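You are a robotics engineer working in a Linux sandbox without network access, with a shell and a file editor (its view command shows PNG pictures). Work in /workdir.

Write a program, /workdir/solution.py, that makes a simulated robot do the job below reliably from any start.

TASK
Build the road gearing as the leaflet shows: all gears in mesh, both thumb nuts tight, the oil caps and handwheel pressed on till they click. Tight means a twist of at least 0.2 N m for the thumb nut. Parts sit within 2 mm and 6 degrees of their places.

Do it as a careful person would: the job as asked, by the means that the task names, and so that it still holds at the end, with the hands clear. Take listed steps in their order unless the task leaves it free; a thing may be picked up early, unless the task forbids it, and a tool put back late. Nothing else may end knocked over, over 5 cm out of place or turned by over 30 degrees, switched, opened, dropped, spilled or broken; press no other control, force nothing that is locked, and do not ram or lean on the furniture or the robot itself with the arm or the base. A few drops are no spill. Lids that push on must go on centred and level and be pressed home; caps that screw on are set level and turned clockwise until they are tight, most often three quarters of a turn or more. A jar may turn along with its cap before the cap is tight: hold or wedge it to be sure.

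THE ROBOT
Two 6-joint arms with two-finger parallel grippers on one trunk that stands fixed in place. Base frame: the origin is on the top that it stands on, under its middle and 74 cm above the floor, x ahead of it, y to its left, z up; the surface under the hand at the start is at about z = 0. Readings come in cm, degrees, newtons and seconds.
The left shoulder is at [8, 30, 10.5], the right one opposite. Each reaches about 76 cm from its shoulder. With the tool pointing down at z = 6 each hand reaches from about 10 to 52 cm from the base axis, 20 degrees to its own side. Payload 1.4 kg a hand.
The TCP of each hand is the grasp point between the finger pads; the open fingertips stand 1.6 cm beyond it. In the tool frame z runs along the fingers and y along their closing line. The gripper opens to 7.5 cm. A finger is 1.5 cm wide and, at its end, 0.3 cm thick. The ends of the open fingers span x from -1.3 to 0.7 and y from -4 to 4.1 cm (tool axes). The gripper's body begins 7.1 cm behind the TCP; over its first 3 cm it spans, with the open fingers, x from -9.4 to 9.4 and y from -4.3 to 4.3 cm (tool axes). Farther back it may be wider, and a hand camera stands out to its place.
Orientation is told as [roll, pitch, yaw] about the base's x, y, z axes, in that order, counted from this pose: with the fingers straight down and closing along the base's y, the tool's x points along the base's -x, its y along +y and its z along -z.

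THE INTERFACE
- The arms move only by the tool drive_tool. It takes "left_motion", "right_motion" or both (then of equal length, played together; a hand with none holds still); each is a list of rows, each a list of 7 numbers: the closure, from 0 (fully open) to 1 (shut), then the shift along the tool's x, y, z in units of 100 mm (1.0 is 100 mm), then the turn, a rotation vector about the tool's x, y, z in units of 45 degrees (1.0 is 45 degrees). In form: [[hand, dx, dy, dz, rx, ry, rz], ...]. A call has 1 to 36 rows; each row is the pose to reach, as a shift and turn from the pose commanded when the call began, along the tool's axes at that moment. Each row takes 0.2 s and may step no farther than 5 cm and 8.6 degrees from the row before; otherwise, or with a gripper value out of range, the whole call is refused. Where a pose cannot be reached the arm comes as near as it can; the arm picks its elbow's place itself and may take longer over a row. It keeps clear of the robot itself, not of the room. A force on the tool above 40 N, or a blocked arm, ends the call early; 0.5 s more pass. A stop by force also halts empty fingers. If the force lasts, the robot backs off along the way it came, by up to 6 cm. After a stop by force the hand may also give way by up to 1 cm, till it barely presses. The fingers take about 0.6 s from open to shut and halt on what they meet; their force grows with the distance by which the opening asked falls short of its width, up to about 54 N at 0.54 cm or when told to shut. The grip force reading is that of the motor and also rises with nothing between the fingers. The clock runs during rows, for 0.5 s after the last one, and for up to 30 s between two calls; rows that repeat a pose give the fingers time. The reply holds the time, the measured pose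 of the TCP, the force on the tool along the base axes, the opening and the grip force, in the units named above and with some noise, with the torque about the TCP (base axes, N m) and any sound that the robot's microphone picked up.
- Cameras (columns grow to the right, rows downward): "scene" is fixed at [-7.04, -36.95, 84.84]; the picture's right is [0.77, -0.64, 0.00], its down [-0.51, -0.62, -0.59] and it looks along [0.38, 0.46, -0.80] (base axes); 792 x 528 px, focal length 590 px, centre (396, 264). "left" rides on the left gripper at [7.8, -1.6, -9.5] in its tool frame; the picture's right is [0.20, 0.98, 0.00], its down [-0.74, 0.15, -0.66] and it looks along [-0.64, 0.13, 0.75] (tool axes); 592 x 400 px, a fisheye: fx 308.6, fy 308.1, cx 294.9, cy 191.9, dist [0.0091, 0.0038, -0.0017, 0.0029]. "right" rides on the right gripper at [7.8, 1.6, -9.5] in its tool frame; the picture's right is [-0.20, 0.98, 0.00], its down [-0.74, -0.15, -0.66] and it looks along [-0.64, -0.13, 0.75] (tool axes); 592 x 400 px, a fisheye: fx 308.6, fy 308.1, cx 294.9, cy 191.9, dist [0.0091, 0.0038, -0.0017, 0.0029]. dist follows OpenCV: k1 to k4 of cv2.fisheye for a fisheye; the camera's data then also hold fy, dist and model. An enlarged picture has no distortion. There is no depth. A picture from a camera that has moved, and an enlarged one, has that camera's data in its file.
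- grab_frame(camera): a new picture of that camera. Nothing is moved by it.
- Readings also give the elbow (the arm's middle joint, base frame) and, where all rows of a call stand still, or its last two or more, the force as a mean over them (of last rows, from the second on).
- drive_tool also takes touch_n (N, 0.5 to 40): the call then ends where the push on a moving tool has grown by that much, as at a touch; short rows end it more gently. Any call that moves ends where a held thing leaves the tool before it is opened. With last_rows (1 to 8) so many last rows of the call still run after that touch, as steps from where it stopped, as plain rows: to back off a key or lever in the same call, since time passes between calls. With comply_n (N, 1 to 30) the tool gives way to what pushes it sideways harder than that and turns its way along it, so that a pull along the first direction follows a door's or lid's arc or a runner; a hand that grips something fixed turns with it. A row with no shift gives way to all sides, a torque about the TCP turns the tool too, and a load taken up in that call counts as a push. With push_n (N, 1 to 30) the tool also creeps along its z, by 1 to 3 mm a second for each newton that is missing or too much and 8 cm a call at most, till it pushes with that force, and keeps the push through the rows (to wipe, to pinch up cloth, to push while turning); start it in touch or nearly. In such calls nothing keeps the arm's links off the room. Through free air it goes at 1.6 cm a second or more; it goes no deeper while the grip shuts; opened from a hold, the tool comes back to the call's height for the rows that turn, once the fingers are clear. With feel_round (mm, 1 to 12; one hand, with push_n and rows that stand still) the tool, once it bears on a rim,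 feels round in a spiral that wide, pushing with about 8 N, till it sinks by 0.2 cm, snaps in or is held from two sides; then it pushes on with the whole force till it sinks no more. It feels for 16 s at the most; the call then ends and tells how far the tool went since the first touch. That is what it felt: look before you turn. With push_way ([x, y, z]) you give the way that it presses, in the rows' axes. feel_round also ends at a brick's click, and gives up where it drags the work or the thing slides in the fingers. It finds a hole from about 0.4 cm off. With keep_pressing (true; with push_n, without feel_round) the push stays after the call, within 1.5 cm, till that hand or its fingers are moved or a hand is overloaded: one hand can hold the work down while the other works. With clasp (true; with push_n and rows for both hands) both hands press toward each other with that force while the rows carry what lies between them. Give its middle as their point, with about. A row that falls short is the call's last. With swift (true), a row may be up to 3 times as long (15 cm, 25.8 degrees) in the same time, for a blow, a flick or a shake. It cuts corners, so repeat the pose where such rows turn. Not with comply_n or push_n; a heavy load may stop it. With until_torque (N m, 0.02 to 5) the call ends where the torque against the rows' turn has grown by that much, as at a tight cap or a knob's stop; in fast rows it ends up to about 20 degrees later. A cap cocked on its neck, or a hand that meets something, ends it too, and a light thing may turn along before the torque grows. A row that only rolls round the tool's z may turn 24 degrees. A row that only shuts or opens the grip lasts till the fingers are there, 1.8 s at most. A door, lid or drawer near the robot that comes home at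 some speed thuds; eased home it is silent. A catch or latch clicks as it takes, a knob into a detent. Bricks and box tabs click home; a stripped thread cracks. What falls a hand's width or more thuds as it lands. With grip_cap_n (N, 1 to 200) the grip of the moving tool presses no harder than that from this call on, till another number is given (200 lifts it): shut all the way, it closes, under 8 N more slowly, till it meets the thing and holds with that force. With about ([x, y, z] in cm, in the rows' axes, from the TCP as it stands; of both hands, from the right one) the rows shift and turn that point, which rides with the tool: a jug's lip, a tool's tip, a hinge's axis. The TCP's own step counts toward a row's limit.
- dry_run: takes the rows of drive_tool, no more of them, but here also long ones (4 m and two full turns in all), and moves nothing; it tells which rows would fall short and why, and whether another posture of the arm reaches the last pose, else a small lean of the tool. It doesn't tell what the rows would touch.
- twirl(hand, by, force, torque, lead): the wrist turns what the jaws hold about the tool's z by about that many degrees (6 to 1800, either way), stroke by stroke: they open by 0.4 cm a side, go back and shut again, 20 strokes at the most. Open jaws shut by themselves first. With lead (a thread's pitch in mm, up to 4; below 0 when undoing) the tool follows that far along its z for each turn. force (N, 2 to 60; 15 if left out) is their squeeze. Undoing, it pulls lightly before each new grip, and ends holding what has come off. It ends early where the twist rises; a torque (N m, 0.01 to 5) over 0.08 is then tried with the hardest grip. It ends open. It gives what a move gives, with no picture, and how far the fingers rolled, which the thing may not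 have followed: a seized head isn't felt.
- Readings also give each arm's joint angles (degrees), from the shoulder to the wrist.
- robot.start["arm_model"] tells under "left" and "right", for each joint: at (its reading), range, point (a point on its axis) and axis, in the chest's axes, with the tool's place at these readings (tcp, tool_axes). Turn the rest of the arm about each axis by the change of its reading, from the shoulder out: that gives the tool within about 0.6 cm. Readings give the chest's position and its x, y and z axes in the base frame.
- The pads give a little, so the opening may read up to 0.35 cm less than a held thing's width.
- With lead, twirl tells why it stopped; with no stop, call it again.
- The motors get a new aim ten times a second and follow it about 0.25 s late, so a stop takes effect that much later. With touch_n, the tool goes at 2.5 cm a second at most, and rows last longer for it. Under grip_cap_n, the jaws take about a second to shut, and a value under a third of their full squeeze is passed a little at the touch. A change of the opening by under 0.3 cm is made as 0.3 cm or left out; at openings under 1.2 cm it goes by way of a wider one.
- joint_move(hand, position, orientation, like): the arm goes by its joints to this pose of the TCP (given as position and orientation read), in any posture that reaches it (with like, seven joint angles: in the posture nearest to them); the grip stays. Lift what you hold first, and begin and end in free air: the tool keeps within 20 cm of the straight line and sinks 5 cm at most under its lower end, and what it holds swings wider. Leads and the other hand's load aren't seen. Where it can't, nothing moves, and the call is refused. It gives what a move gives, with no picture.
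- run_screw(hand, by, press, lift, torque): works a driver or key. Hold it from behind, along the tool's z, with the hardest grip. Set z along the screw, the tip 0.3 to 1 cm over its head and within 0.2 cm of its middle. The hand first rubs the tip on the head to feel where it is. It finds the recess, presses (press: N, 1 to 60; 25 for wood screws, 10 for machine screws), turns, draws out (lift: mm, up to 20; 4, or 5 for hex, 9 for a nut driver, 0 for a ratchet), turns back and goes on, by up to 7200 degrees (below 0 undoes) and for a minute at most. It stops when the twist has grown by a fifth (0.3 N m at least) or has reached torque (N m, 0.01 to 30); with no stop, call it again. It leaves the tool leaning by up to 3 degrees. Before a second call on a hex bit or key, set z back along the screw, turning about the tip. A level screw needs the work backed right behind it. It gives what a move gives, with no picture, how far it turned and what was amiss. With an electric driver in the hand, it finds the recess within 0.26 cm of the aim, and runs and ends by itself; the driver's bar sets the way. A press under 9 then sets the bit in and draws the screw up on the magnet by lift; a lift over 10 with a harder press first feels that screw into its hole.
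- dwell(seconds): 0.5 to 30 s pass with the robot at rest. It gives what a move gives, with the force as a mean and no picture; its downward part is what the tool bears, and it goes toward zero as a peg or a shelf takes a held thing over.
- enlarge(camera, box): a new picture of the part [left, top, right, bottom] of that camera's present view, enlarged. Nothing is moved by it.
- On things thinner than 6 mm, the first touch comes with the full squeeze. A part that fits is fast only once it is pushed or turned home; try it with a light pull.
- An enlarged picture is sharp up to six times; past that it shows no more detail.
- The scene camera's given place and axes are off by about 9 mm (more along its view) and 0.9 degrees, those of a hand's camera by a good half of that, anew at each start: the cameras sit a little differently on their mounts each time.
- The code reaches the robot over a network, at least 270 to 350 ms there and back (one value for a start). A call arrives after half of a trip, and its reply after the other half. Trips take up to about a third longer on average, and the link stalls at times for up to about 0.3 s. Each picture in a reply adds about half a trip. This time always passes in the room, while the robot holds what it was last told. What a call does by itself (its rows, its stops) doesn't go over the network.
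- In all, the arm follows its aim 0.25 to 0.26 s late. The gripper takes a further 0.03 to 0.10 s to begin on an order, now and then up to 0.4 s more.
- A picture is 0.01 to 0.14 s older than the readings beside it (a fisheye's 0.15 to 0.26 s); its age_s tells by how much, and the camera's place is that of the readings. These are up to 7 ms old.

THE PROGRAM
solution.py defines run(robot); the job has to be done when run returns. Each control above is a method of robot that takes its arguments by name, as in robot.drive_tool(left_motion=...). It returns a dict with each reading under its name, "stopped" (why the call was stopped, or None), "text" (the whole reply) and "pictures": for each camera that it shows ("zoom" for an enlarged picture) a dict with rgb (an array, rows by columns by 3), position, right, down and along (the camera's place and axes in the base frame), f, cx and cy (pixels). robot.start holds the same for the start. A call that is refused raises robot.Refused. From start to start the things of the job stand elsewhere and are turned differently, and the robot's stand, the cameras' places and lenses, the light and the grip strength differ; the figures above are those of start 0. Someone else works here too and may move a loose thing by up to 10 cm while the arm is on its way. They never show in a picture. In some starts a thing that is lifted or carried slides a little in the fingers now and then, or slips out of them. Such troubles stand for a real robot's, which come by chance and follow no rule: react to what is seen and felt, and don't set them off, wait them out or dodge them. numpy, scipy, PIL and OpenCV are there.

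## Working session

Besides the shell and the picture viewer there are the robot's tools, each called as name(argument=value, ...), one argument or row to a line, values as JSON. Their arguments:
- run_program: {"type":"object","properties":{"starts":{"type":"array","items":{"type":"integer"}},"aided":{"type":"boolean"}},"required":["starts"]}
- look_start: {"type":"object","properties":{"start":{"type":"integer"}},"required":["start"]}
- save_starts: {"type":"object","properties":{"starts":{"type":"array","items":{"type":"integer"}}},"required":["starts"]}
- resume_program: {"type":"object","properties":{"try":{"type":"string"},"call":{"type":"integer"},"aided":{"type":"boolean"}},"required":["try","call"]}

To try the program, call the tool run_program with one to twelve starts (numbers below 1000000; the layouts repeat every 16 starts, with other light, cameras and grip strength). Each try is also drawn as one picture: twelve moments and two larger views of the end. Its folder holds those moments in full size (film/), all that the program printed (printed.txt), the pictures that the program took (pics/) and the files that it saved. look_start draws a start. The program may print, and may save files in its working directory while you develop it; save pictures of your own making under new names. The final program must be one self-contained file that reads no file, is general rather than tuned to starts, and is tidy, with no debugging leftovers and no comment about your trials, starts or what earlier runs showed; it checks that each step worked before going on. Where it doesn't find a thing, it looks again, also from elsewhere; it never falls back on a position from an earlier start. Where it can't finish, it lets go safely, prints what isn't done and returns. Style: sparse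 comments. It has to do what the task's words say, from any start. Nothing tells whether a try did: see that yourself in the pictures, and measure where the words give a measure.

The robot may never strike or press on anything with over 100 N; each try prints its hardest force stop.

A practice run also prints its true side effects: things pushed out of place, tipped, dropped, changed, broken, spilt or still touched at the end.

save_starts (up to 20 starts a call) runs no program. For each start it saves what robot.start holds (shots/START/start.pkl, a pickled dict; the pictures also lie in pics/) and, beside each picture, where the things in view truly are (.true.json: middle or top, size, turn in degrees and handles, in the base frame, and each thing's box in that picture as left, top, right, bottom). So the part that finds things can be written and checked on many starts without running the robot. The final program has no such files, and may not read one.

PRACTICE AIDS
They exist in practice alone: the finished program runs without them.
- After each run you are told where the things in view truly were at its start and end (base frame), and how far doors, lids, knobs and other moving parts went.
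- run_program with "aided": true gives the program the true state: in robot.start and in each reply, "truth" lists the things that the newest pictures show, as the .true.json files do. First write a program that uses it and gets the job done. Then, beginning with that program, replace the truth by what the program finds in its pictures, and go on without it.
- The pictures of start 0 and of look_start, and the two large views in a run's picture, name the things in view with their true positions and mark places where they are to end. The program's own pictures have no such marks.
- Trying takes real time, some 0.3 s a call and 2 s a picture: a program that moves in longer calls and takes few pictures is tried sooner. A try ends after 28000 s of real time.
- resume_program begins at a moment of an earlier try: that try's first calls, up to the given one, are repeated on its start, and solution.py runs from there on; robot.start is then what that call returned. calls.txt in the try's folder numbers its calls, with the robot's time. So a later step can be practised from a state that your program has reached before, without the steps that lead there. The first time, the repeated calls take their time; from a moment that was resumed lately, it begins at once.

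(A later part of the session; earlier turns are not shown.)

```bash
cd /workdir && cat src/30_view.py src/40_bed.py src/45_parts.py
```

```text
# ---------------------------------------------------------------- pictures

class View:
    """A picture with its lens model; T is the camera's pose in the world."""

    def __init__(self, pic, arm=None):
        self.img, self.arm = np.asarray(pic['rgb'], np.float32), arm
        self.h, self.w = self.img.shape[:2]
        u, _, vt = np.linalg.svd(np.array([pic['right'], pic['down'], pic['along']], float).T)
        self.read = self.T = pose(u @ vt, pic['position'])
        self.f = np.array([pic['f'], pic.get('fy', pic['f'])], float)
        self.k = np.array(pic['dist'], float) if pic.get('model') == 'fisheye' else None
        self.c = np.array([pic['cx'], pic['cy']], float) - 0.5
        self.hidden = np.zeros((self.h, self.w), np.uint8)
        self.tensors = {}

    def pixels(self, P):
        if self.k is None:
            return self.c + self.f * P[..., :2] / np.maximum(P[..., 2:], 0.3)
        r = np.maximum(norm(P[..., :2]), 1e-9)
        a = np.arctan2(r, P[..., 2])
        s, k = np.minimum(a * a, 1.7), self.k
        d = a * (1 + s * (k[0] + s * (k[1] + s * (k[2] + s * k[3]))))
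        return self.c + self.f * P[..., :2] * (d / r)[..., None]

    def project(self, X):
        return self.pixels(apply(inv(self.T), X))

    def rays(self, uv):
        q = (np.asarray(uv, float) - self.c) / self.f
        if self.k is None:
            return unit(np.concatenate([q, np.ones_like(q[..., :1])], -1)) @ self.T[:3, :3].T
        d = np.maximum(norm(q), 1e-9)
        a, k = d, self.k
        for _ in range(5):
            s = a * a
            a = d / (1 + s * (k[0] + s * (k[1] + s * (k[2] + s * k[3]))))
        return np.concatenate([q * (np.sin(a) / d)[..., None], np.cos(a)[..., None]], -1) @ self.T[:3, :3].T

    def on_plane(self, uv, z):
        d = self.rays(uv)
        return self.T[:3, 3] + d * ((z - self.T[2, 3]) / np.minimum(d[..., 2:], -1e-3))

    def scale(self, X):
        """Pixels per cm at X."""
        P = apply(inv(self.T), X)
        return self.f[0] / (norm(P) if self.k is not None else max(P[2], 1.0))

    def sample(self, uv, img=None):
        img = self.img if img is None else img
        flat = np.asarray(uv, np.float32).reshape(-1, 2)
        padded = np.concatenate([flat, np.zeros((-len(flat) % 512 + 512, 2), np.float32)]).reshape(-1, 512, 2)
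        out = cv2.remap(img, padded, None, cv2.INTER_LINEAR, borderMode=cv2.BORDER_REPLICATE)
        return out.reshape((-1,) + img.shape[2:])[:len(flat)].reshape(np.shape(uv)[:-1] + img.shape[2:])

    def inside(self, uv, margin=2):
        return np.all((uv > margin) & (uv < np.array([self.w, self.h]) - 1 - margin), -1)

    def shows(self, uv, margin=2):
        return self.inside(uv, margin) & (self.sample(uv, self.hidden) == 0)

    def paint(self, mask, X, grow=0, value=1):
        """Marks the convex hull of the world points X."""
        P = apply(inv(self.T), X)
        P = P[P[:, 2] > 0.5]
        if len(P) > 2:
            hull = cv2.convexHull(np.clip(self.pixels(P), -4000, 4000).round().astype(np.int32))
            cv2.fillConvexPoly(mask, hull, value)
            if grow >= 1:
                cv2.polylines(mask, [hull], True, value, int(2 * grow))

    def cover(self, solid, grow=0):
        """The mask of the pixels that a solid covers."""
        mask = np.zeros((self.h, self.w), np.uint8)
        for X in solid.corners():
            self.paint(mask, X, grow)
        return mask

    def tensor(self, sigma):
        """Colour edge strength and direction as a doubled-angle vector."""
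        sigma = 0.7 * 1.4 ** round(np.log(max(sigma, 0.7) / 0.7) / np.log(1.4))
        if sigma not in self.tensors:
            img = cv2.GaussianBlur(np.sqrt(self.img + 8), (0, 0), sigma)
            gx, gy = (cv2.Sobel(img, cv2.CV_32F, *d, scale=sigma / 8) for d in ((1, 0), (0, 1)))
            t = np.stack([(gx * gx - gy * gy).sum(2), 2 * (gx * gy).sum(2)], 2)
            m = np.sqrt(norm(t))[..., None] + 1e-6
            self.tensors[sigma] = t / (m * (m + EDGE_LEVEL)) * (self.hidden == 0)[..., None]
        return self.tensors[sigma]


EDGE_LEVEL = 0.25


@dataclass
class Contour:
    """Points on a body's edges, their tangents, and (if known) the colour mix that falls across each."""
    X: np.ndarray
    D: np.ndarray
    mix: np.ndarray = None
    check: object = None


def image_normals(view, M, c):
    uv = view.pixels(apply(M, c.X))
    t = unit(view.pixels(apply(M, c.X + 0.01 * c.D)) - uv)
    return uv, np.stack([-t[:, 1], t[:, 0]], 1)


def trace(view, uv, n, reach, mix=None):
    """Offset along n and strength of the best edge near each point."""
    step = 0.5 if reach < 10 else 1.0
    s = np.arange(-np.ceil(reach) - 3, np.ceil(reach) + 3.01, step)
    line, t = uv[:, None] + s[None, :, None] * n[:, None], n[:, None, ::-1] * [1, -1]
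    colours = sum(view.sample(line + k * t) for k in (-1.2, 0, 1.2)) / 3
    slope = gaussian_filter1d(colours, max(0.9, reach / 8) / step, axis=1, order=1) / step
    g = norm(slope) if mix is None else -(slope * mix[:, None]).sum(2)
    peak = np.zeros_like(g, bool)
    peak[:, 1:-1] = (g[:, 1:-1] >= g[:, :-2]) & (g[:, 1:-1] >= g[:, 2:]) & (np.abs(s[1:-1]) <= reach)
    merit = np.where(peak, np.maximum(g, 0) ** (0.6 if mix is None else 1) * np.exp(-0.7 * (s / reach) ** 2), 0)
    i, k = np.clip(merit.argmax(1), 1, len(s) - 2), np.arange(len(g))
    a, b, c = g[k, i - 1], g[k, i], g[k, i + 1]
    sub = np.clip(0.5 * (a - c) / np.minimum(a - 2 * b + c, -1e-9), -1, 1)
    return s[i] + sub * step, np.where(merit[k, i] > 0, b, 0)


@dataclass
class Fit:
    T: np.ndarray
    cov: np.ndarray
    support: float
    count: int
    score: float = 0.0


def refine(view, T, frame, cov, contour, reaches, prior=None, noise=1.0):
    """Moves the body at world pose T till its edges meet the picture's; cov is of a twist in frame."""
    C, F = inv(view.T) @ frame, inv(frame) @ (T if prior is None else prior)
    d, info = untwist(inv(frame) @ T @ inv(F)), np.linalg.inv(cov)
    H, support, count = info, 0.0, 0
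    for reach in reaches:
        M = C @ twist(d) @ F
        c = contour(view.T @ M)
        uv, n = image_normals(view, M, c)
        seen = view.shows(uv, reach / 2 + 2)
        if seen.sum() < 6:
            return Fit(T, cov, 0.0, 0)
        X, uv, n = c.X[seen], uv[seen], n[seen]
        offset, strength = trace(view, uv, n, reach, None if c.mix is None else c.mix[seen])
        found = uv + offset[:, None] * n
        weight = np.clip((strength - 1.0) / (strength + 3.0), 0, 1) * view.shows(found)
        if c.check:
            weight = weight * c.check(view, found, n, seen)
        width = max(0.22 * reach, 0.4)
        for _ in range(4):
            steps = d + np.vstack([np.zeros(6), 1e-4 * np.eye(6)])
            e = ((view.pixels(apply(C @ twist(steps) @ F, X)) - found) * n).sum(-1)
            J, e = (e[1:] - e[0]).T / 1e-4, e[0]
            w = weight / (1 + (e / width) ** 2) ** 1.5 / max(noise, width) ** 2
            H = J.T @ (J * w[:, None]) + info
            d = d - np.linalg.solve(H, J.T @ (w * e) + info @ d)
        good = (weight > 0.2) & (np.abs(e) < max(0.45 * reach, 0.8))
        support, count = good.mean(), good.sum()
    return Fit(frame @ twist(d) @ F, np.linalg.inv(H), support, count)


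def edge_scores(view, poses, c, sigma):
    """How well the contour lies on edges, for each of the similar world poses."""
    M = inv(view.T) @ poses
    _, n = image_normals(view, M[len(M) // 2], c)
    uv = view.pixels(apply(M, c.X))
    doubled = np.stack([n[:, 0] ** 2 - n[:, 1] ** 2, 2 * n[:, 0] * n[:, 1]], 1)
    value = (view.sample(uv, view.tensor(sigma)) * doubled).sum(-1)
    seen = view.shows(uv)
    return (value * seen).sum(1) / (seen.sum(1) + 0.15 * len(n) + 1)


def scatter(n):
    """Evenly spread points in the cube from -1 to 1 of seven dimensions, the middle one at the centre."""
    k = np.arange(n)[:, None] - n // 2
    return (0.5 + k * [0.8191725, 0.6710436, 0.4142136, 0.7320508, 0.2360680, 0.5497005, 0.6457513]) % 1 * 2 - 1


def search(view, T, frame, c, span, count=500, roll=0.0, keep=4):
    """The pose where the contour fits best, within twists of up to span in frame and a roll about its own z."""
    F, size = inv(frame) @ T, view.scale(frame[:3, 3])
    lever = np.sqrt((norm(apply(F, c.X)) ** 2).mean())
    gain = size * np.array([1, 1, 1, lever, lever, lever, norm(c.X[:, :2]).mean()])
    seeds, span = np.zeros((1, 7)), np.append(span, roll)
    for _ in range(4):
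        widths = np.sort(2 * span * gain)[::-1]
        step = max((widths[:n].prod() / (count / len(seeds))) ** (1 / n) for n in (1, 2, 3, 4))
        d = (seeds[:, None] + scatter(count // len(seeds)) * span).reshape(-1, 7)
        poses = frame @ twist(d[:, :6]) @ F @ pose(spin(EZ, d[:, 6]))
        scores = edge_scores(view, poses, c, max(0.45 * step, 1.0))
        best, span, seeds = poses[scores.argmax()], np.minimum(span, 1.1 * step / gain), []
        if step < max(2.5, 0.05 * size):
            break
        for _ in range(keep):
            seeds.append(d[scores.argmax()])
            scores = np.where((np.abs(d - seeds[-1]) <= span + 1e-9).all(1), -9, scores)
        seeds = np.array(seeds)
    return best


# ---------------------------------------------------------------- the bed

PLATE = np.array([4.585, 14.95, 2.6])
BUSH_Y = 0.495 + 5.1 * np.array([1.5, 0.5, -0.5, -1.5])
BUSH_TOP = PLATE[2] + 0.99
STUD_Y, STUD_TOP = (12.46, -12.66), 9.54
BOLTS = grid([-3.587, 3.587], [-13.95, 13.95], [PLATE[2] + 0.39])


def redness(c):
    return (c[..., 0] - c[..., 1]) / (c.sum(-1) + 30)


def bed_contour(view, fine=True):
    def contour(T):
        X, N = [], []
        for normal, n in ((EX, 70), (-EX, 70), (EY, 26), (-EY, 26)):
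            along = np.abs(normal[[1, 0, 2]])
            X.append((normal + EZ + np.linspace(-0.96, 0.96, n)[:, None] * along) * PLATE)
            N.append(np.tile(normal, (n, 1)))
        rim = sum(map(len, X))
        if fine:
            for centres, r, n in ((grid([0], BUSH_Y, [BUSH_TOP]), 1.185, 28), (BOLTS, 0.528, 18)):
                X += [c + r * ring(around(n)) for c in centres]
                N += [ring(around(n))] * len(centres)
        X, N = np.concatenate(X), np.concatenate(N)
        c = Contour(X, np.cross(EZ, N))
        M = inv(view.T) @ T
        uv, n = image_normals(view, M, c)
        side = ((view.pixels(apply(M, X - 0.45 * EZ)) - uv) * n).sum(1)
        plate = np.arange(len(X)) < rim
        mix = np.where(plate[:, None], np.where((side[:, None] > 0) & fine, EX, EX - 1.3 * EY), EY)
        keep = ~plate | (side < 0.2) | (side > 1.5) | (not fine)
        plate = plate[keep]

        def check(v, found, normal, seen):
            inner, outer = v.sample(found - 2.5 * normal), v.sample(found + 2.5 * normal)
            return np.where(plate[seen], (redness(inner) > 0.15) & (redness(v.sample(found - 6 * normal)) > 0.15)
                            & (outer[:, 0] > 1.05 * outer[:, 2]), redness(outer) > 0.1)
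        return Contour(X[keep], c.D[keep], mix[keep], check)
    return contour


def sight_bed(view, cov, reaches, T=np.eye(4)):
    """The view's true pose by the bed plate, which seems to be near T; cov is of a twist in the camera's frame."""
    start, coarse = view.T, [r for r in reaches if r > 8]
    T = refine(view, T, start, cov, bed_contour(view, False), coarse).T
    fit = refine(view, T, start, cov, bed_contour(view), reaches[len(coarse):], prior=np.eye(4), noise=0.7)
    fit.T = inv(fit.T) @ start
    return fit


# ---------------------------------------------------------------- shapes of the parts

MODULE = 0.25
TOOTH = np.array([[-0.31, 0.215], [0.0, 0.185], [0.13, 0.14], [0.25, 0.075]])


def turned_edges(outline, eye, step, plain=()):
    """Creases and outlines, as seen from eye, of a section (radius, height) turned about z."""
    a, b = outline, np.roll(outline, -1, 0)
    normal = unit((b - a)[:, ::-1] * [1, -1])
    far, side, X, D = max(norm(eye[:2]), 1e-6), heading(eye), [np.zeros((0, 3))], [np.zeros((0, 3))]
    for k, (r, z) in enumerate(outline):
        if r > 0 and r not in plain:
            t = around(int(np.clip(2 * np.pi * r / step, 10, 44)))
            both = normal[[k - 1, k]]
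            facing = both[:, :1] * (far * np.cos(t - side) - r) + both[:, 1:] * (eye[2] - z) > 0
            sharp, convex = both[0] @ both[1] < 0.8, both[0, 0] * both[1, 1] > both[0, 1] * both[1, 0]
            t = t[facing.all(0) & sharp | (facing[0] != facing[1]) & convex]
            X.append(r * ring(t) + z * EZ)
            D.append(ring(t + np.pi / 2))
        length = norm(b[k] - a[k])
        if normal[k, 0] > 0.2 and length > 0.2 and r not in plain:
            c = (r - normal[k, 1] / normal[k, 0] * (eye[2] - z)) / far
            n = int(length / step) + 1
            along = a[k] + (np.arange(n)[:, None] + 0.5) / n * (b[k] - a[k])
            for t in side + np.arccos(c) * np.array([-1, 1]) if abs(c) < 1 else ():
                X.append(along[:, :1] * ring(t) + along[:, 1:] * EZ)
                D.append(np.tile(unit((b[k, 0] - r) * ring(t) + (b[k, 1] - z) * EZ), (n, 1)))
    return np.concatenate(X), np.concatenate(D)


def tooth_edges(teeth, z):
    pitch, rise = teeth * MODULE / 2, np.array([-0.14, 0.02, 0.16])
    width = [np.interp(rise + d, *TOOTH.T) for d in (0, 0.01)]
    flank = np.stack([pitch + rise, width[0], z + 0 * rise], 1)
    along = unit(np.stack([0.01 + 0 * rise, width[1] - width[0], 0 * rise], 1))
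    X = np.concatenate([flank, flank * [1, -1, 1], [[pitch + MODULE, 0, z]]])
    D = np.concatenate([along, along * [1, -1, 1], [EY]])
    turns = pose(spin(EZ, around(teeth)))
    return apply(turns, X).reshape(-1, 3), apply(turns, D).reshape(-1, 3)


def circle_edges(centre, r, n):
    return centre + r * ring(around(n)), ring(around(n) + np.pi / 2)


class Turned:
    """A part that is round about its z axis, with its foot at z = 0. Wheels are (teeth, low, high)."""

    def __init__(self, name, colours, outline, grips, wheels=(), two_ended=False):
        self.name, self.colours, self.outline, self.grips = name, colours.split(), np.array(outline, float), grips
        self.wheels, self.two_ended = wheels, two_ended
        self.height = self.outline[:, 1].max()
        self.middle = self.height / 2 * EZ
        drums = [(max(a[0], b[0]), a[1], b[1]) for a, b in zip(outline, outline[1:]) if b[1] > a[1] + 0.2]
        drums += [((n + 2) * MODULE / 2, low, high) for n, low, high in wheels]
        self.drums = [(r, low if low > 0.2 else 0, high if high < self.height - 0.2 else self.height) for r, low, high in drums]
        self.solid = self.matt = Solid(drum(*d) for d in self.drums)
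        self.radius = max(d[0] for d in self.drums)
        self.extent = np.hypot(self.radius, self.height / 2)
        self.skin = np.concatenate([r * ring(around(int(8 + 4 * r))) + z * EZ for r, low, high in self.drums
                                    for z in np.linspace(low, high, int((high - low) / 1.2) + 2)])
        section = np.zeros((450, 220), np.uint8)
        whole = self.outline * 50 + [10, 10]
        cv2.fillPoly(section, [np.where(whole[:, :1] > 10, whole, whole * [0, 1]).round().astype(np.int32)], 1)
        self.section = cv2.erode(section, np.ones((5, 5), np.uint8)) > 0

    def width(self, z):
        return 2 * max(r for r, low, high in self.drums if low <= z <= high)

    def contains(self, X):
        r, z = norm(X[..., :2]), X[..., 2]
        inside = self.section[np.clip(z * 50 + 10.5, 0, 449).astype(int), np.clip(r * 50 + 10.5, 0, 219).astype(int)]
        for k, (n, low, high) in enumerate(self.wheels):
            rise = r - n * MODULE / 2
            half = np.interp(rise, *TOOTH.T, right=0) - 0.03 if k == 0 else 9.0 * (rise < MODULE)
            inside |= (z > low + 0.03) & (z < high - 0.03) & (rise > -0.4) & (r * np.abs(wrap(heading(X), 2 * np.pi / n)) < half)
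        return inside

    def edges(self, eye, step):
        parts = [turned_edges(self.outline, eye, step, [round(n * MODULE / 2 - 0.3, 2) for n, _, _ in self.wheels])]
        for n, low, high in self.wheels[:1]:
            near, back = (high - 0.03, low + 0.06) if eye[2] > low else (low + 0.03, high - 0.06)
            X, D = tooth_edges(n, back)
            parts += [tooth_edges(n, near), (X[::2], D[::2])]
        return map(np.concatenate, zip(*parts))


class Bridge:
    """The bearing bridge, with the world's x and y as it is mounted."""
    name, colours, height, wheels, two_ended, extent, radius = 'bearing bridge', ['green'], 1.48, (), False, 14.0, 1.2
    middle, half = np.array([0, -0.115, 0.4]), np.array([1.2, 13.815, 0.4])
    boss = np.array([[1.2, 0.8], [1.05, 0.8], [1.05, 1.48], [0.7, 1.48], [0.62, 1.4], [0.62, 0.8]])
    holes = [(STUD_Y[0], 0.44), (BUSH_Y[0], 0.62), (STUD_Y[1], 0.44)]
    solid = matt = Solid([slab(middle, half, 0.8)] + [drum(1.05, 0.8, 1.48, 0, y) for y in BUSH_Y[1:]])
    skin = np.concatenate([grid([-1.2, 1.2], np.linspace(-13.8, 13.6, 44), [0, 0.8]), grid([-0.8, 0.8], BUSH_Y[1:], [1.48])])

    def contains(self, X):
        off = np.hypot(X[..., 0], np.abs(X[..., 1:2] - BUSH_Y).min(-1))
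        return (self.solid.distance(X, 0.1) < -0.04) & (off > 0.66)

    def edges(self, eye, step):
        t, y = around(24) + np.pi / 24, np.linspace(-12.9, 12.7, int(np.clip(12 / step, 24, 70)))
        rim = np.concatenate([np.sign(ring(t)) * (self.half - 0.8) + 0.8 * ring(t) + self.middle[1] * EY, grid([-1.2, 1.2], y, [0])])
        along = np.concatenate([ring(t + np.pi / 2), np.tile(EY, (2 * len(y), 1))])
        parts = [(rim + z * EZ, along) for z in (0, 0.8)]
        parts += [circle_edges([0, y, 0.8 * (eye[2] > 0.4)], r, 16) for y, r in self.holes]
        for y in BUSH_Y[1:]:
            X, D = turned_edges(self.boss, eye - y * EY, step, [1.2])
            parts.append((X + y * EY, D))
        return map(np.concatenate, zip(*parts))


class Block:
    """The wooden block in which the axles and pillars come."""
    wheels, middle, half = (), np.array([0, 0, 1.0]), np.array([12.5, 6.0, 1.0])
    holes = np.concatenate([grid([-10.5], [-4.2, 0, 4.2], [2]), [[8, 3.5, 2]]])
    axles, pillars = grid([1.5], [-4.2, 0, 4.2], [0.4]), grid([-4.5], [-3.5, 3.5], [2])
    solid = Solid([slab(middle, half), drum(0.5, 2, 2.8, 9.5, -3.5)])
    marks = Solid([drum(0.7, 1.9, 2, x, y) for x, y, _ in holes] + solid.slabs[1:])

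    def contains(self, X):
        return self.solid.distance(X, 0.1) < -0.04

    def edges(self, eye, step):
        long, short = grid(np.linspace(-12, 12, 40), [-6, 6], [2]), grid([-12.5, 12.5], np.linspace(-5.6, 5.6, 20), [2])
        parts = [(long, np.tile(EX, (80, 1))), (short, np.tile(EY, (40, 1)))] + [circle_edges(c, 0.7, 18) for c in self.holes]
        return map(np.concatenate, zip(*parts))


def bored(outside, bore):
    top = outside[-1][1]
    return [(bore + 0.08, 0), *outside, (bore + 0.08, top), (bore, top - 0.08), (bore, 0.08)]


def tube(radius, height, bore):
    return bored([(radius - 0.05, 0), (radius, 0.05), (radius, height - 0.05), (radius - 0.05, height)], bore)


AXLE = Turned('stub axle', 'grey', [(0, 0), (0.44, 0), (0.6, 0.16), (0.6, 6.34), (0.44, 6.5), (0, 6.5)], [5.2, 4.2, 3.25], two_ended=True)
PINION = Turned('pinion shaft', 'yellow grey bright', [(0, 0), (0.44, 0), (0.6, 0.16), (0.6, 1.55), (1.2, 1.55), (1.2, 2.45), (0.9, 2.45), (0.9, 5.5),
                                 (0.6, 5.5), (0.6, 7.98), (0.43, 8.15), (0, 8.15)], [6.7, 4.4], [(12, 1.55, 2.45)])
SHORT = Turned('short spacer', 'yellow bright', tube(1, 1, 0.62), [0.85], two_ended=True)
TALL = Turned('tall spacer', 'yellow bright', tube(1, 2, 0.62), [1.2], two_ended=True)
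DOUBLE = Turned('double gear', 'grey', bored([(3.2, 0), (3.2, 0.9), (1.2, 0.9), (1.2, 2), (1, 2), (1, 3.1), (0.95, 3.15)], 0.62), [2.88],
                [(28, 0, 0.9), (12, 0.9, 2)])
FINAL = Turned('final drive gear', 'grey', bored([(3.2, 0), (3.2, 0.9), (1.1, 0.9), (1.1, 2.1), (1.05, 2.15)], 0.62), [1.8], [(28, 0, 0.9)])
PILLAR = Turned('pillar', 'grey', tube(0.8, 5.2, 0.44), [4.0, 2.6], two_ended=True)
NUT = Turned('thumb nut', 'yellow bright', bored([(0.72, 0), (0.72, 0.55), (1.36, 0.55), (1.36, 1.44)], 0.44), [1.2])
CAP = Turned('oil cap', 'yellow bright', [(0, 0), (0.48, 0), (0.6, 0.12), (0.6, 0.6), (0.77, 0.6), (0.85, 0.68), (0.85, 1.72), (0.76, 1.8),
                         (0.55, 2.02), (0.25, 2.14), (0, 2.17)], [1.25])
WHEEL = Turned('handwheel', 'red', [(0.62, 0), (1, 0), (1, 1), (2.4, 1), (2.4, 1.77), (2.33, 1.84), (1.96, 1.84), (1.89, 1.63),
                             (1, 1.63), (0.9, 1.84), (0, 1.84), (0, 1.5), (0.62, 1.5)], [1.5])
BRIDGE, BLOCK = Bridge(), Block()
PINION.matt = Solid([drum(1.5, 1.55, 2.45), drum(0.9, 2.45, 5.5), drum(0.45, 8.05, 8.15)])
KIT = {PINION: 1, AXLE: 3, SHORT: 1, TALL: 1, DOUBLE: 2, FINAL: 1, PILLAR: 2, BRIDGE: 1, NUT: 2, WHEEL: 1, CAP: 3}
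RIVAL = {SHORT: TALL, TALL: SHORT, DOUBLE: FINAL, FINAL: DOUBLE}


# ---------------------------------------------------------------- finding a part's pose

RAY_STEPS = np.concatenate([[0.06, 0.12], np.arange(0.2, 3, 0.14), np.arange(3, 11, 0.3)])


def outline_of(kind, view, blocked=None):
    """The function that gives a part's visible contour at a pose; blocked tells which world points hide it."""
    def contour(T):
        eye = apply(inv(T), view.T[:3, 3])
        X, D = kind.edges(eye, 9 / np.clip(view.scale(apply(T, kind.middle)), 30, 70))
        keep = view.inside(view.project(apply(T, X)), -0.25 * view.h) & (np.abs((unit(eye - X) * D).sum(1)) < 0.97)
        X, D = X[keep], D[keep]
        rays = X[:, None] + RAY_STEPS[:, None] * unit(eye - X)[:, None]
        keep = ~kind.contains(rays[:, :34]).any(1)
        if blocked and keep.any():
            keep[keep] = ~blocked(apply(T, rays[keep])).any(1)
        return Contour(X[keep], D[keep])
    return contour


def agreement(view, T, c):
    return float(edge_scores(view, T[None], c, 1.3)[0]) if len(c.X) > 5 else 0.0


def tooth_phase(view, T, kind, wheel, blocked):
    """The turn about the part's axis at which a tooth of that wheel points along its x, and how plainly it shows."""
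    n, _, high = wheel
    eye, turns = apply(inv(T), view.T[:3, 3]), np.linspace(-1, 1, 25)[:-1] * np.pi / n
    X, D = tooth_edges(n, high if eye[2] > high else wheel[1])
    rays = X[:, None] + RAY_STEPS[:, None] * unit(eye - X)[:, None]
    keep = ~kind.contains(rays[:, 2:34]).any(1) & ~blocked(apply(T, rays)).any(1)
    if keep.sum() < 10:
        return 0.0, 0.0
    sigma = 0.04 * view.scale(T[:3, 3])
    scores = edge_scores(view, T @ pose(spin(EZ, turns)), Contour(X[keep], D[keep]), sigma)
    return turns[scores.argmax()], scores.max() - np.median(scores)


def locate(view, kind, T, span, doubt, blocked, axes=np.eye(3), effort=700):
    """Fits a part near pose T. Span is how far to search and doubt the prior's spread, as twists about its middle."""
    frame, cov = pose(axes, apply(T, kind.middle)), np.diag(np.square(doubt))
    size, contour = view.scale(frame[:3, 3]), outline_of(kind, view, blocked)
    c = contour(T)
    if len(c.X) < 8:
        return Fit(T, cov, 0.0, 0)
    some = np.argsort(scatter(len(c.X))[:, 0])[:130]
    roll = np.pi / kind.wheels[0][0] if kind.wheels else 0.0
    found = search(view, T, frame, Contour(c.X[some], c.D[some]), span, effort * (3 if roll else 1), roll)
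    if roll:
        T = pose(aligning(found[:3, 2], T[:3, 2]) @ found[:3, :3], T[:3, 3])
        cov = cov + np.pad(np.outer(axes.T @ T[:3, 2], axes.T @ T[:3, 2]), (3, 0))
    fit = refine(view, found, frame, cov, contour, np.maximum(np.array([0.11, 0.07, 0.04]) * size, [3, 2, 1.5]), T)
    fit.score = agreement(view, fit.T, contour(fit.T))
    return fit
```

```bash
cd /workdir && cat src/50_arm.py src/55_plan.py src/57_chart.py
```

```text
# ---------------------------------------------------------------- an arm

ERROR_SPREAD = np.array([0.02, 0.012, 0.025, 0.045, 0.045, 0.045] + [0.55] * 3 + [0.007] * 3 + [1.8, 1.8, 1.0])
MODEL_NOISE = np.diag([0.1] * 3 + [0.25 * DEG] * 3) ** 2
LAG = 0.2 * DEG
STIFFNESS = 100 * np.array([80, 80, 80, 10, 10, 10.0])


class Arm:
    """One arm. Its poses are true ones in the world; error holds the joints' offsets, the camera's and the stand's."""

    def __init__(self, robot, name):
        self.robot, self.name, self.reply = robot, name, robot.start
        model = robot.start['arm_model'][name]
        self.root = pose(p=np.add([*model['point'][0][:2], model['point'][1][2]], [0, 0, robot.start['chest position'][2]]))
        span = np.array(model['range'], float)[[0, 1, 3, 4, 5, 6]] - np.array([0, 0, 0, 0, 90, 0])[:, None]
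        span *= np.sign([model['axis'][0][2], 1, 1, 1, 1, 1])[:, None]
        self.low, self.high = span.min(1) * DEG, span.max(1) * DEG
        self.low[2] = max(self.low[2], BEND + 8 * DEG)
        self.first = View(robot.start['pictures'][name])
        self.lens = inv(self.reading()) @ self.first.read
        self.station = np.eye(4)
        self.error, self.spread = np.zeros(15), np.diag(ERROR_SPREAD ** 2)
        self.sightings, self.mount_seen = [], None
        self.fix = np.eye(4)
        self.command = self.reading()
        self.opening, self.squeeze = FULL_GAP, None
        self.load = self.hold = None
        self.clicked = False

    def get(self, key):
        return np.array(self.reply[f'{self.name}_{key}'], float)

    def reading(self):
        roll, pitch, yaw = self.get('orientation') * DEG
        return pose(spin(EZ, yaw) @ spin(EY, pitch) @ spin(EX, roll) @ DOWN, self.get('position'))

    def read_joints(self, T):
        return pose_to_joints(inv(self.root) @ T)

    @property
    def q(self):
        return self.read_joints(self.reading())

    @property
    def gap(self):
        return float(self.get('finger_gap'))

    def base(self, error=None):
        return self.station @ self.root @ pose(p=(self.error if error is None else error)[12:])

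    def mount(self, error=None):
        return twist((self.error if error is None else error)[6:12]) @ self.lens

    def forward(self, q, error=None):
        return self.base(error) @ joints_to_pose(q + (self.error if error is None else error)[:6])

    def inverse(self, T):
        return pose_to_joints(inv(self.base()) @ T) - self.error[:6]

    def slack(self, q):
        return np.nan_to_num(np.minimum(q - self.low, self.high - q).min(-1), nan=-1.0)

    @property
    def T(self):
        return self.forward(self.q) @ self.fix

    def strain(self, q, point, force):
        """How far beyond q the soft joints must aim for a point of the tool to push with that force."""
        here = apply(self.forward(q), point)
        return np.stack([(apply(self.forward(q + 1e-5 * d), point) - here) @ force for d in np.eye(6)], -1) / (1e-5 * STIFFNESS)

    def camera_misfit(self, error, q, T):
        return untwist(inv(T) @ self.forward(q, error) @ self.mount(error))

    def calibrate(self):
        q, T, root = (np.array(a) for a in zip(*self.sightings))

        def residuals(e):
            r = (root @ self.camera_misfit(e, q, T)[..., None])[..., 0]
            r = r / np.maximum(1, norm(r) / 4)[:, None] ** 0.5
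            seen = [] if self.mount_seen is None else self.mount_seen[1] @ (e[6:12] - self.mount_seen[0])
            return np.concatenate([r.ravel(), e / ERROR_SPREAD, seen])
        for _ in range(3):
            r = residuals(self.error)
            J = np.stack([(residuals(self.error + 1e-5 * d) - r) / 1e-5 for d in np.eye(15)], 1)
            self.spread = np.linalg.inv(J.T @ J)
            self.error = self.error - self.spread @ J.T @ r

    def sight_fingers(self, views):
        """Learns the camera's place from the open fingers, which stand still while the ground changes."""
        view = copy.copy(views[0])
        view.img, view.T = np.mean([v.img for v in views], 0), self.lens
        view.hidden, view.tensors = np.zeros_like(view.hidden), {}
        z = np.concatenate([np.linspace(1.35, -1.0, 16), np.linspace(-1.35, -3.5, 20)])
        edge = [np.stack([0.6 + 0 * z, FULL_GAP / 2 + finger_thickness(z + dz), z + dz], 1) for dz in (0, 0.01)]
        X = np.concatenate([edge[0], grid([0.55], FULL_GAP / 2 + np.array([0.02, 0.08, 0.14]), [TIP])])
        D = np.concatenate([unit(edge[1] - edge[0]), np.tile(-EY, (3, 1))])
        c = Contour(np.concatenate([X, X * [1, -1, 1]]), np.concatenate([D, D * [-1, 1, -1]]))
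        T = search(view, np.eye(4), np.eye(4), c, [1.6, 1.6, 1.6, 0, 0, 0], 4000)
        fit = refine(view, T, np.eye(4), np.diag(2 * ERROR_SPREAD[6:12]) ** 2, lambda _: c, [3, 2, 1.5], np.eye(4), 0.5)
        if fit.support > 0.7:
            self.mount_seen = untwist(inv(fit.T)), np.linalg.cholesky(np.linalg.inv(fit.cov)).T
        return fit

    def camera_doubt(self, q):
        T = self.forward(q) @ self.mount()
        J = np.stack([self.camera_misfit(self.error + 1e-5 * d, q, T) / 1e-5 for d in np.eye(15)], 1)
        return J @ self.spread @ J.T + MODEL_NOISE

    def picture(self, box=None):
        if box is None:
            view = View(self.robot.grab_frame(camera=self.name)['pictures'][self.name], self)
        else:
            view = View(self.robot.enlarge(camera=self.name, box=[int(round(b)) for b in box])['pictures']['zoom'], self)
        view.q = self.read_joints(view.read @ inv(self.lens))
        view.T = self.forward(view.q) @ self.fix @ self.mount()
        return view

    def zoom(self, centre, radius):
        """An enlarged picture of a ball in the world, or None where it is out of view."""
        view = self.first
        view.T = self.T @ self.mount()
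        size = np.array([view.w, view.h])
        uv, half = view.project(centre), np.clip(radius * view.scale(centre), 40, view.h / 2 - 1)
        if not view.inside(uv, 3):
            return None
        uv = np.clip(uv, half, size - half)
        return self.picture([*(uv - half), *(uv + half)])

    def shade(self, view):
        """Marks as hidden what the hand and its load cover in one of its own views."""
        tool = view.T @ inv(self.mount())
        for X in [*hand_hulls(self.gap), *(self.load.kind.solid.at(self.hold).corners() if self.load else ())]:
            view.paint(view.hidden, apply(tool, X), 0.012 * view.f[0])
        return view

    def localise(self, view):
        """Corrects the view and the arm's pose by the bed plate, if enough of it shows."""
        doubt = self.camera_doubt(view.q)
        vague = np.sqrt(np.trace(doubt[3:, 3:])) > 1.5 * DEG
        believed, view.T = view.T, self.forward(view.q) @ self.mount()
        rough = find_bed(view, [0, 0], 22, yaws(3, 13, -12)) if vague else None
        fit = sight_bed(view, 2 * doubt, [40, 25, 14, 7, 4, 2.5, 2] if vague else [12, 6, 3.5, 2.5, 2], np.eye(4) if rough is None else rough)
        log('  bed', fit.count, fit.support)
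        if fit.count < (200 if vague else 50) or fit.support < (0.7 if vague else 0.35):
            view.T = believed
            return False
        if fit.count > 140 and all(np.abs(view.q - s[0]).max() > 6 * DEG for s in self.sightings):
            self.sightings.append((view.q, fit.T, np.linalg.cholesky(np.linalg.inv(MODEL_NOISE + 4 * fit.cov)).T))
            self.calibrate()
        self.seen_at(view, fit.T)
        return True

    def seen_at(self, view, T):
        view.T, self.fix = T, inv(self.forward(view.q)) @ T @ inv(self.mount())

    def rows(self, poses):
        steps = untwist(inv(self.command) @ np.array(poses))
        wide = np.flatnonzero(norm(steps[:, 3:]) > 165 * DEG)
        return [[float(x) for x in (1 - self.opening / FULL_GAP, *(s[:3] / 10), *(s[3:] / (45 * DEG)))]
                for s in (steps[:wide[0]] if len(wide) else steps)]

    def drive(self, poses, **options):
        """Plays poses (as the robot reads them), one a row. Returns why it stopped, or None."""
        poses = list(poses)
        if self.squeeze is not None:
            options['grip_cap_n'] = self.squeeze
        while poses:
            rows = self.rows(poses[:36])
            self.reply = self.robot.drive_tool(**{f'{self.name}_motion': rows}, **options)
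            self.command, poses = poses[len(rows) - 1], poses[len(rows):]
            self.clicked |= any(sound in str(self.reply.get('heard')) for sound in ('snap', 'click'))
            stopped = self.reply['stopped'] or ('out of reach' if 'out of reach' in self.reply['text'] else None)
            if stopped:
                log('  stopped:', stopped[:110], self.get('contact_force'))
                self.command = self.reading()
                if 'left the tool' in stopped and self.load:
                    raise Trouble(f'the {self.load.kind.name} slipped out of the fingers')
                return stopped
        return None

    def play(self, path, pace=3.5, rest=1, **options):
        """Follows a dense path of joint readings, easing in and out; pace is in cm a row."""
        poses = self.root @ joints_to_pose(path)
        hops = untwist(inv(poses[:-1]) @ poses[1:])
        effort = np.maximum(norm(hops[:, :3]) / pace, norm(hops[:, 3:]) / min(7.5 * DEG, pace * 4 * DEG))
        length = np.concatenate([[0], np.cumsum(effort + 1e-9)])
        n = int(np.ceil(length[-1])) + (2 if length[-1] > 1.5 else 0)
        speed = np.minimum(np.minimum(np.arange(1, n + 1), np.arange(n, 0, -1)) / 2, 1)
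        marks = np.cumsum(speed) / speed.sum() * length[-1]
        q = np.stack([np.interp(marks, length, path[:, j]) for j in range(6)], 1)
        poses = list(self.root @ joints_to_pose(q))
        return self.drive(poses + poses[-1:] * rest, **options)

    def follow(self, path, pace, free=True, **options):
        """Plays a path a little ahead of the joints' friction, and learns from where a free move comes to rest."""
        lead = LAG * np.clip(np.diff(path, axis=0) / np.abs(np.diff(path, axis=0)).max(1, initial=1e-9)[:, None] * 12, -1, 1)
        stopped = self.play(np.vstack([self.read_joints(self.command), path[1:] + lead]), pace, **options)
        if free and not stopped:
            felt = self.root @ joints_to_pose(self.q + lead[-1])
            self.command = self.command @ twist(0.45 * untwist(inv(self.command) @ felt))
        return stopped

    def travel(self, stops, pace=3.5):
        """Goes by joints through the given joint readings."""
        self.fix = np.eye(4)
        stopped = self.follow(joint_path([self.q, *stops]), pace)
        if stopped:
            raise Trouble(f'the {self.name} arm was stopped: {stopped}')

    def trace(self, poses, pace=1.5, **options):
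        """Goes through true poses that lie close together."""
        path = self.inverse(np.array(poses) @ inv(self.fix))
        if self.slack(path).min() < 0:
            raise Trouble(f'the {self.name} arm is at its limit')
        return self.follow(path, pace, **options)

    def move(self, *stops, pace=1.5, **options):
        """Goes in straight lines through true poses."""
        return self.trace(line([self.T, *stops]), pace, **options)

    def settle(self, T, points, within=0.05, tries=3):
        """Brings points of the tool frame to where they are with the tool at T."""
        for _ in range(tries):
            stopped = self.move(T)
            if stopped:
                raise Trouble(f'the {self.name} arm was stopped: {stopped}')
            if np.max(norm((apply(self.T, points) - apply(T, points)) * [1, 1, 0.4])) < within:
                break

    def lean(self, q, point, forces):
        """Aims beyond the joint readings q, so that a point of the tool pushes down with these forces in turn."""
        return self.drive([self.root @ joints_to_pose(q + self.strain(q, point, -f * EZ)) for f in forces])

    def grip(self, opening, squeeze=None):
        self.opening, self.squeeze = float(np.clip(opening, 0, FULL_GAP)), squeeze or self.squeeze
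        return self.drive([self.command] * 2)


def joint_path(stops, step=1.5 * DEG):
    path = [np.array(stops[:1])]
    for a, b in zip(stops, stops[1:]):
        path.append(np.linspace(a, b, int(np.abs(b - a).max() / step) + 2)[1:])
    return np.concatenate(path)


def line(stops, step=0.4):
    poses = [stops[0]]
    for a, b in zip(stops, stops[1:]):
        d = untwist(inv(a) @ b)
        poses += list(a @ twist(np.linspace(0, d, int(max(norm(d[:3]), 12 * norm(d[3:])) / step) + 2)[1:]))
    return np.array(poses)


# ---------------------------------------------------------------- planning

PAD = np.array([0.02, 0.0, 1.0])
SPINS = pose(spin(EZ, around(24)))


@dataclass(eq=False)
class Part:
    kind: object
    T: np.ndarray
    seat: object = None
    sure: bool = False
    moves: int = 0

    @property
    def centre(self):
        return apply(self.T, self.kind.middle)


@dataclass(eq=False)
class Seat:
    """A part's place: its foot begins to engage at the height entry and comes to rest at z."""
    kind: object
    y: float
    z: float
    entry: float
    part: Part = None

    @property
    def T(self):
        return pose(p=[0, self.y, self.z])


@dataclass
class Grasps:
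    """Tool poses in a part's frame, with the width held, a cost and the pitch in degrees for each."""
    G: np.ndarray
    width: np.ndarray
    cost: np.ndarray
    pitch: np.ndarray


@functools.cache
def grasps_of(kind):
    rows = []
    if kind is BRIDGE:
        for y, yaw, pitch, back in itertools.product((0.5, 3.0, -2.0), (90, -90), range(-30, 31, 6), (-0.5, -0.1, 0.3, 0.5)):
            R = tool_pose([0, 0, 0], yaw * DEG, pitch * DEG)[:3, :3]
            rows.append((pose(R, [0, y, 0.45] - R @ (PAD + back * EZ)), 2.4, abs(y - 0.5) / 2 + 2 * back + 1, pitch))
    else:
        for (k, z), pitch, back in itertools.product(enumerate(kind.grips), np.arange(-90, 91, 6), (0, 0.22, 0.42)):
            R = tool_pose([0, 0, 0], 0, pitch * DEG)[:3, :3]
            rows.append((pose(R, z * EZ - R @ (PAD + back * EZ)), kind.width(z), 0.7 * k + 2 * back, pitch))
    fits = [(kind.solid.distance(apply(G, balls(w + 0.7)[:, :3])) - balls(w + 0.7)[:, 3]).min() > 0.12 for G, w, *_ in rows]
    return Grasps(*(np.array(column) for column in zip(*itertools.compress(rows, fits))))


@functools.cache
def sized_balls(gap):
    return hand_balls(gap)


def balls(gap):
    return sized_balls(round(float(gap), 1))


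def to_segment(P, a, b):
    a, b = np.asarray(a, float)[..., None, :], np.asarray(b, float)[..., None, :]
    t = np.clip(((P - a) * (b - a)).sum(-1) / ((b - a) ** 2).sum(-1), 0, 1)
    return norm(P - a - t[..., None] * (b - a))


def self_room(arm, q):
    """How far the joint readings q keep the hand beyond the robot's own margin to its body."""
    limbs, hand = limb_points(q), balls(5.0)[::3]
    hand = np.concatenate([hand, balls(5.0)[-8:]])
    P = np.concatenate([apply(joints_to_pose(q), hand[:, :3]), limbs[:, -2:]], 1)
    r, mast = np.append(hand[:, 3], [3, 3]), [0.9, 0] - arm.root[:2, 3]
    return np.min([(to_segment(P, -10 * EZ, 0 * EZ) - r).min(1) - 7.0,
                   (to_segment(P, SHOULDER * ring(q[:, 0]), limbs[:, 2]) - r).min(1) - 6.0,
                   (norm(P[..., :2] - mast) - r).min(1) - 2.5, norm(limbs[..., :2] - mast).min(1) - 5.0], 0)


def room(arm, q, solid, gap, skin=None):
    """Spare room of the arm (and of points in the tool frame) at joint readings q; more is asked far from the pads."""
    hand = balls(gap) if skin is None else np.concatenate([balls(gap), np.pad(skin, ((0, 0), (0, 1)))])
    need = hand[:, 3] + 0.08 + 0.07 * norm(hand[:, :3] - PAD) * (hand[:, 3] > 0)
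    spare = (solid.distance(apply(arm.forward(q), hand[:, :3]), 8.5) - need).min(1)
    limbs = apply(arm.base(), limb_points(q + arm.error[:6]))
    return np.minimum(spare, solid.distance(limbs, 9.0).min(1) - 5.5)


def stand_solid(arm):
    """The arm's column, its foot plate and the mast."""
    x, y, z = arm.root[:3, 3]
    mast = Solid([drum(5.4, 0, 4), drum(4.6, 4, 10), rod(np.array([1, 0, 5.0]), np.array([-16, 0, 70.0]), 2.8, 0), slab([-12, 0, 68], [4, 6, 4])])
    return (Solid([drum(4.6, -z, 2), slab([0, 0, 0.2 - z], [3.9, 10.2, 0.2])]) + mast.at(pose(p=[-x, -y, -z]))).at(arm.base())


def rod(a, b, radius, beyond):
    return pose(aligning(EZ, unit(b - a)), (a + b) / 2), np.array([radius, radius, norm(b - a) / 2 + beyond, radius])


def arm_solid(arm, q=None):
    q = arm.q if q is None else q
    true = q + arm.error[:6]
    limbs, bend = limb_points(true), true[1] + true[2]
    crook = limbs[2] + 6 * (np.sin(bend) * EZ - np.cos(bend) * ring(true[0]))
    shoulder, elbow, crook, wrist, hand = apply(arm.base(), [SHOULDER * ring(true[0]), limbs[2], crook, limbs[7], limbs[9]])
    return (Solid([rod(shoulder, elbow, 4.6, 3), rod(elbow, crook, 5.8, 3.8), rod(crook, wrist, 5, 3.5), rod(wrist, hand, 5, 3)])
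            + Solid([slab([-4.4, 0, -11.5], [5.6, 5.5, 7]), slab([-2.2, 0, -1.5], [3.2, 4.6, 3.2]),
                     slab([5, 0, -11], [5.5, 3.5, 3])]).at(arm.forward(q)))


def reach_costs(arm, poses, solid, gaps, lifts):
    """For each tool pose, a cost (inf if it can't be) of standing there and at the given lifts above it."""
    cost = np.zeros(len(poses))
    for level, lift in enumerate(lifts):
        alive = np.flatnonzero(cost < np.inf)
        q = arm.inverse(pose(p=np.multiply.outer(np.broadcast_to(lift, len(poses))[alive], EZ)) @ poses[alive])
        slack = arm.slack(q)
        stretch = np.clip(1 - q[:, 2] / (70 * DEG), 0, 1)
        cost[alive] += np.where(slack > 3.5 * DEG, np.clip(1 - slack / (14 * DEG), 0, 1) * 0.8 + 0.5 * stretch, np.inf)
        alive, q = alive[slack > 3.5 * DEG], q[slack > 3.5 * DEG]
        for gap in np.unique(gaps[alive]):
            pick = gaps[alive] == gap
            own, spare = self_room(arm, q[pick]), room(arm, q[pick], solid, gap)
            cost[alive[pick]] += np.where((own > 0) & (spare > 0), np.clip(1 - own / 4, 0, 1) * 1.5
                                          + np.clip(1 - spare / (0.8 if level else 0.4), 0, 1), np.inf)
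    return cost


def find_route(arm, goal, solid, margin=1.3):
    """Joint readings to pass on a clear way to goal, or None."""
    start, gap = arm.q, max(arm.gap, arm.opening)
    skin = None if arm.load is None else apply(arm.hold, arm.load.kind.skin)
    ends = np.array([start, goal])
    at_ends, own_at_ends = room(arm, ends, solid, gap, skin), self_room(arm, ends)

    def clear(stops):
        path = joint_path([start, *stops, goal], 2 * DEG)
        P = apply(arm.forward(path), [[0, 0, 1.6], [8, 0, -10], [-9, 0, -8]])
        away = np.stack([norm(P - P[k]).max(1) for k in (0, -1)], 1)
        need = np.minimum((at_ends - 0.15 + 0.2 * away).min(1), margin)
        own = np.minimum((own_at_ends - 0.3 + 0.15 * away).min(1), 3.0)
        return (arm.slack(path[1:]).min() > 0 and (self_room(arm, path) > own).all()
                and (room(arm, path[::3], solid, gap, skin) > need[::3]).all() and (room(arm, path, solid, gap, skin) > need).all())

    def raised(q):
        options = [[]] + [[q - angle * DEG * np.eye(6)[1]] for angle in (10, 22, 36)]
        for lift in (3, 7):
            up = arm.inverse(shifted(arm.forward(q), lift * EZ))
            options += [[up], [up, up - 16 * DEG * np.eye(6)[1]]] if arm.slack(up) > DEG else []
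        return options

    def length(stops):
        return np.abs(np.diff([start, *stops, goal], axis=0) * [1.5, 2, 1.5, 1, 1, 1]).max(1).sum() + 0.1 * len(stops)

    plain = sorted((a + b[::-1] for a in raised(start) for b in raised(goal)), key=length)
    rng = np.random.default_rng(0)
    roundabout = []
    for _ in range(250):
        via = start + rng.uniform(0.1, 0.9, 6) * (goal - start) + rng.normal([0, -18, -8, 0, 0, 0], [14, 14, 14, 25, 22, 25]) * DEG
        stops = plain[rng.integers(len(plain))]
        roundabout.append([s for s in stops if norm(s - start) < norm(s - goal)] + [via]
                          + [s for s in stops if norm(s - start) >= norm(s - goal)])
    return next((stops + [goal] for stops in plain + sorted(roundabout, key=length) if clear(stops)), None)


# ---------------------------------------------------------------- charts of the table

def ramp(x, level, width):
    return np.clip((x - level) / width + 0.5, 0, 1)


def swell(mask, cells):
    size = 2 * int(round(abs(cells))) + 1
    shape = cv2.getStructuringElement(cv2.MORPH_ELLIPSE, (size, size))
    return (cv2.dilate if cells > 0 else cv2.erode)(np.uint8(mask), shape) > 0


class Chart:
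    """A picture laid out on the level plane through middle."""

    def __init__(self, view, middle, half, step):
        marks = np.arange(-int(half / step), int(half / step) + 1) * step
        self.view, self.middle, self.step, self.n = view, np.array(middle, float), step, len(marks)
        self.P = self.middle + np.stack([*np.meshgrid(marks, marks), np.zeros((self.n, self.n))], -1)
        uv, blur = view.project(self.P), 0.35 * step * view.scale(self.middle)
        self.seen = view.shows(uv) & (apply(inv(view.T), self.P)[..., 2] > 1)
        self.rgb = view.sample(uv, cv2.GaussianBlur(view.img, (0, 0), max(blur, 0.4)))
        self.shows = {}

    def sort_colours(self, plain):
        """Tells the materials by their colour against the table's, which most of the plain cells show."""
        c = np.log(self.rgb + 10) @ np.float32([[1 / 3, 1, 0], [1 / 3, -1, 1], [1 / 3, 0, -1]])
        plain = plain & self.seen if (plain & self.seen).sum() > 50 else np.ones_like(plain)
        base = usual = np.median(c[plain], 0)
        for width in (0.25, 0.15):
            weight = np.float32(plain & (norm((c - base) * [0.5, 1.5, 1.5]) < width))[..., None]
            small = cv2.resize(np.dstack([c * weight, weight]), None, fx=0.25, fy=0.25, interpolation=cv2.INTER_AREA)
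            sums = cv2.resize(cv2.GaussianBlur(small, (0, 0), 1.5 / self.step), (self.n, self.n))
            base = (sums[..., :3] + 0.01 * usual) / (sums[..., 3:] + 0.01)
        light, a, b = np.moveaxis(c - base, -1, 0)
        red, green = ramp(a - 0.6 * b, 0.28, 0.1), ramp(-a, 0.25, 0.06) * ramp(-b, -0.25, 0.1)
        self.shows = dict(red=red, green=green, yellow=ramp(b, 0.15, 0.08) * (1 - red), bright=ramp(light, 0.7, 0.15) * (1 - green),
                          gold=ramp(b + 0.25 * light, 0.3, 0.08) * ramp(light, -0.2, 0.2),
                          grey=ramp(-0.8 * a - 0.6 * b, 0.11, 0.05) * (1 - green),
                          wood=ramp(light, 0.15, 0.08) * ramp(-np.hypot(a, b), -0.13, 0.05),
                          bare=ramp(-np.hypot(a, b), -0.1, 0.05) * ramp(-np.abs(light + 0.05), -0.25, 0.15))

    def stamp(self, solid, grow=0.0):
        """The cells that a solid hides."""
        mask, eye = np.zeros((self.n, self.n), np.uint8), self.view.T[:3, 3]
        for X in solid.corners():
            X = eye + (X - eye) * (self.middle[2] - eye[2]) / np.minimum(X[:, 2:] - eye[2], -2.0)
            cells = np.clip(4 * (X - self.P[0, 0])[:, :2] / self.step, -3e4, 3e4)
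            cv2.fillConvexPoly(mask, cv2.convexHull(cells.round().astype(np.int32)), 1, shift=2)
        return swell(mask, grow / self.step)

    def scan(self, layers, turns):
        """Slides layers of (solid, evidence) over the chart in each of the turns. Gives the best area of evidence and its pose."""
        best = -np.inf, None
        for T in shifted(turns, self.middle * [1, 1, 0]):
            total = sum(cv2.filter2D(np.float32(evidence * self.seen), -1, np.float32(self.stamp(solid.at(T))), borderType=cv2.BORDER_CONSTANT)
                        for solid, evidence in layers) * self.step ** 2
            if total.max() > best[0]:
                best = total.max(), shifted(T, self.P.reshape(-1, 3)[total.argmax()] - self.middle)
        return best


def yaws(step, last=180, first=0):
    return pose(spin(EZ, np.arange(first, last, step) * DEG))
```

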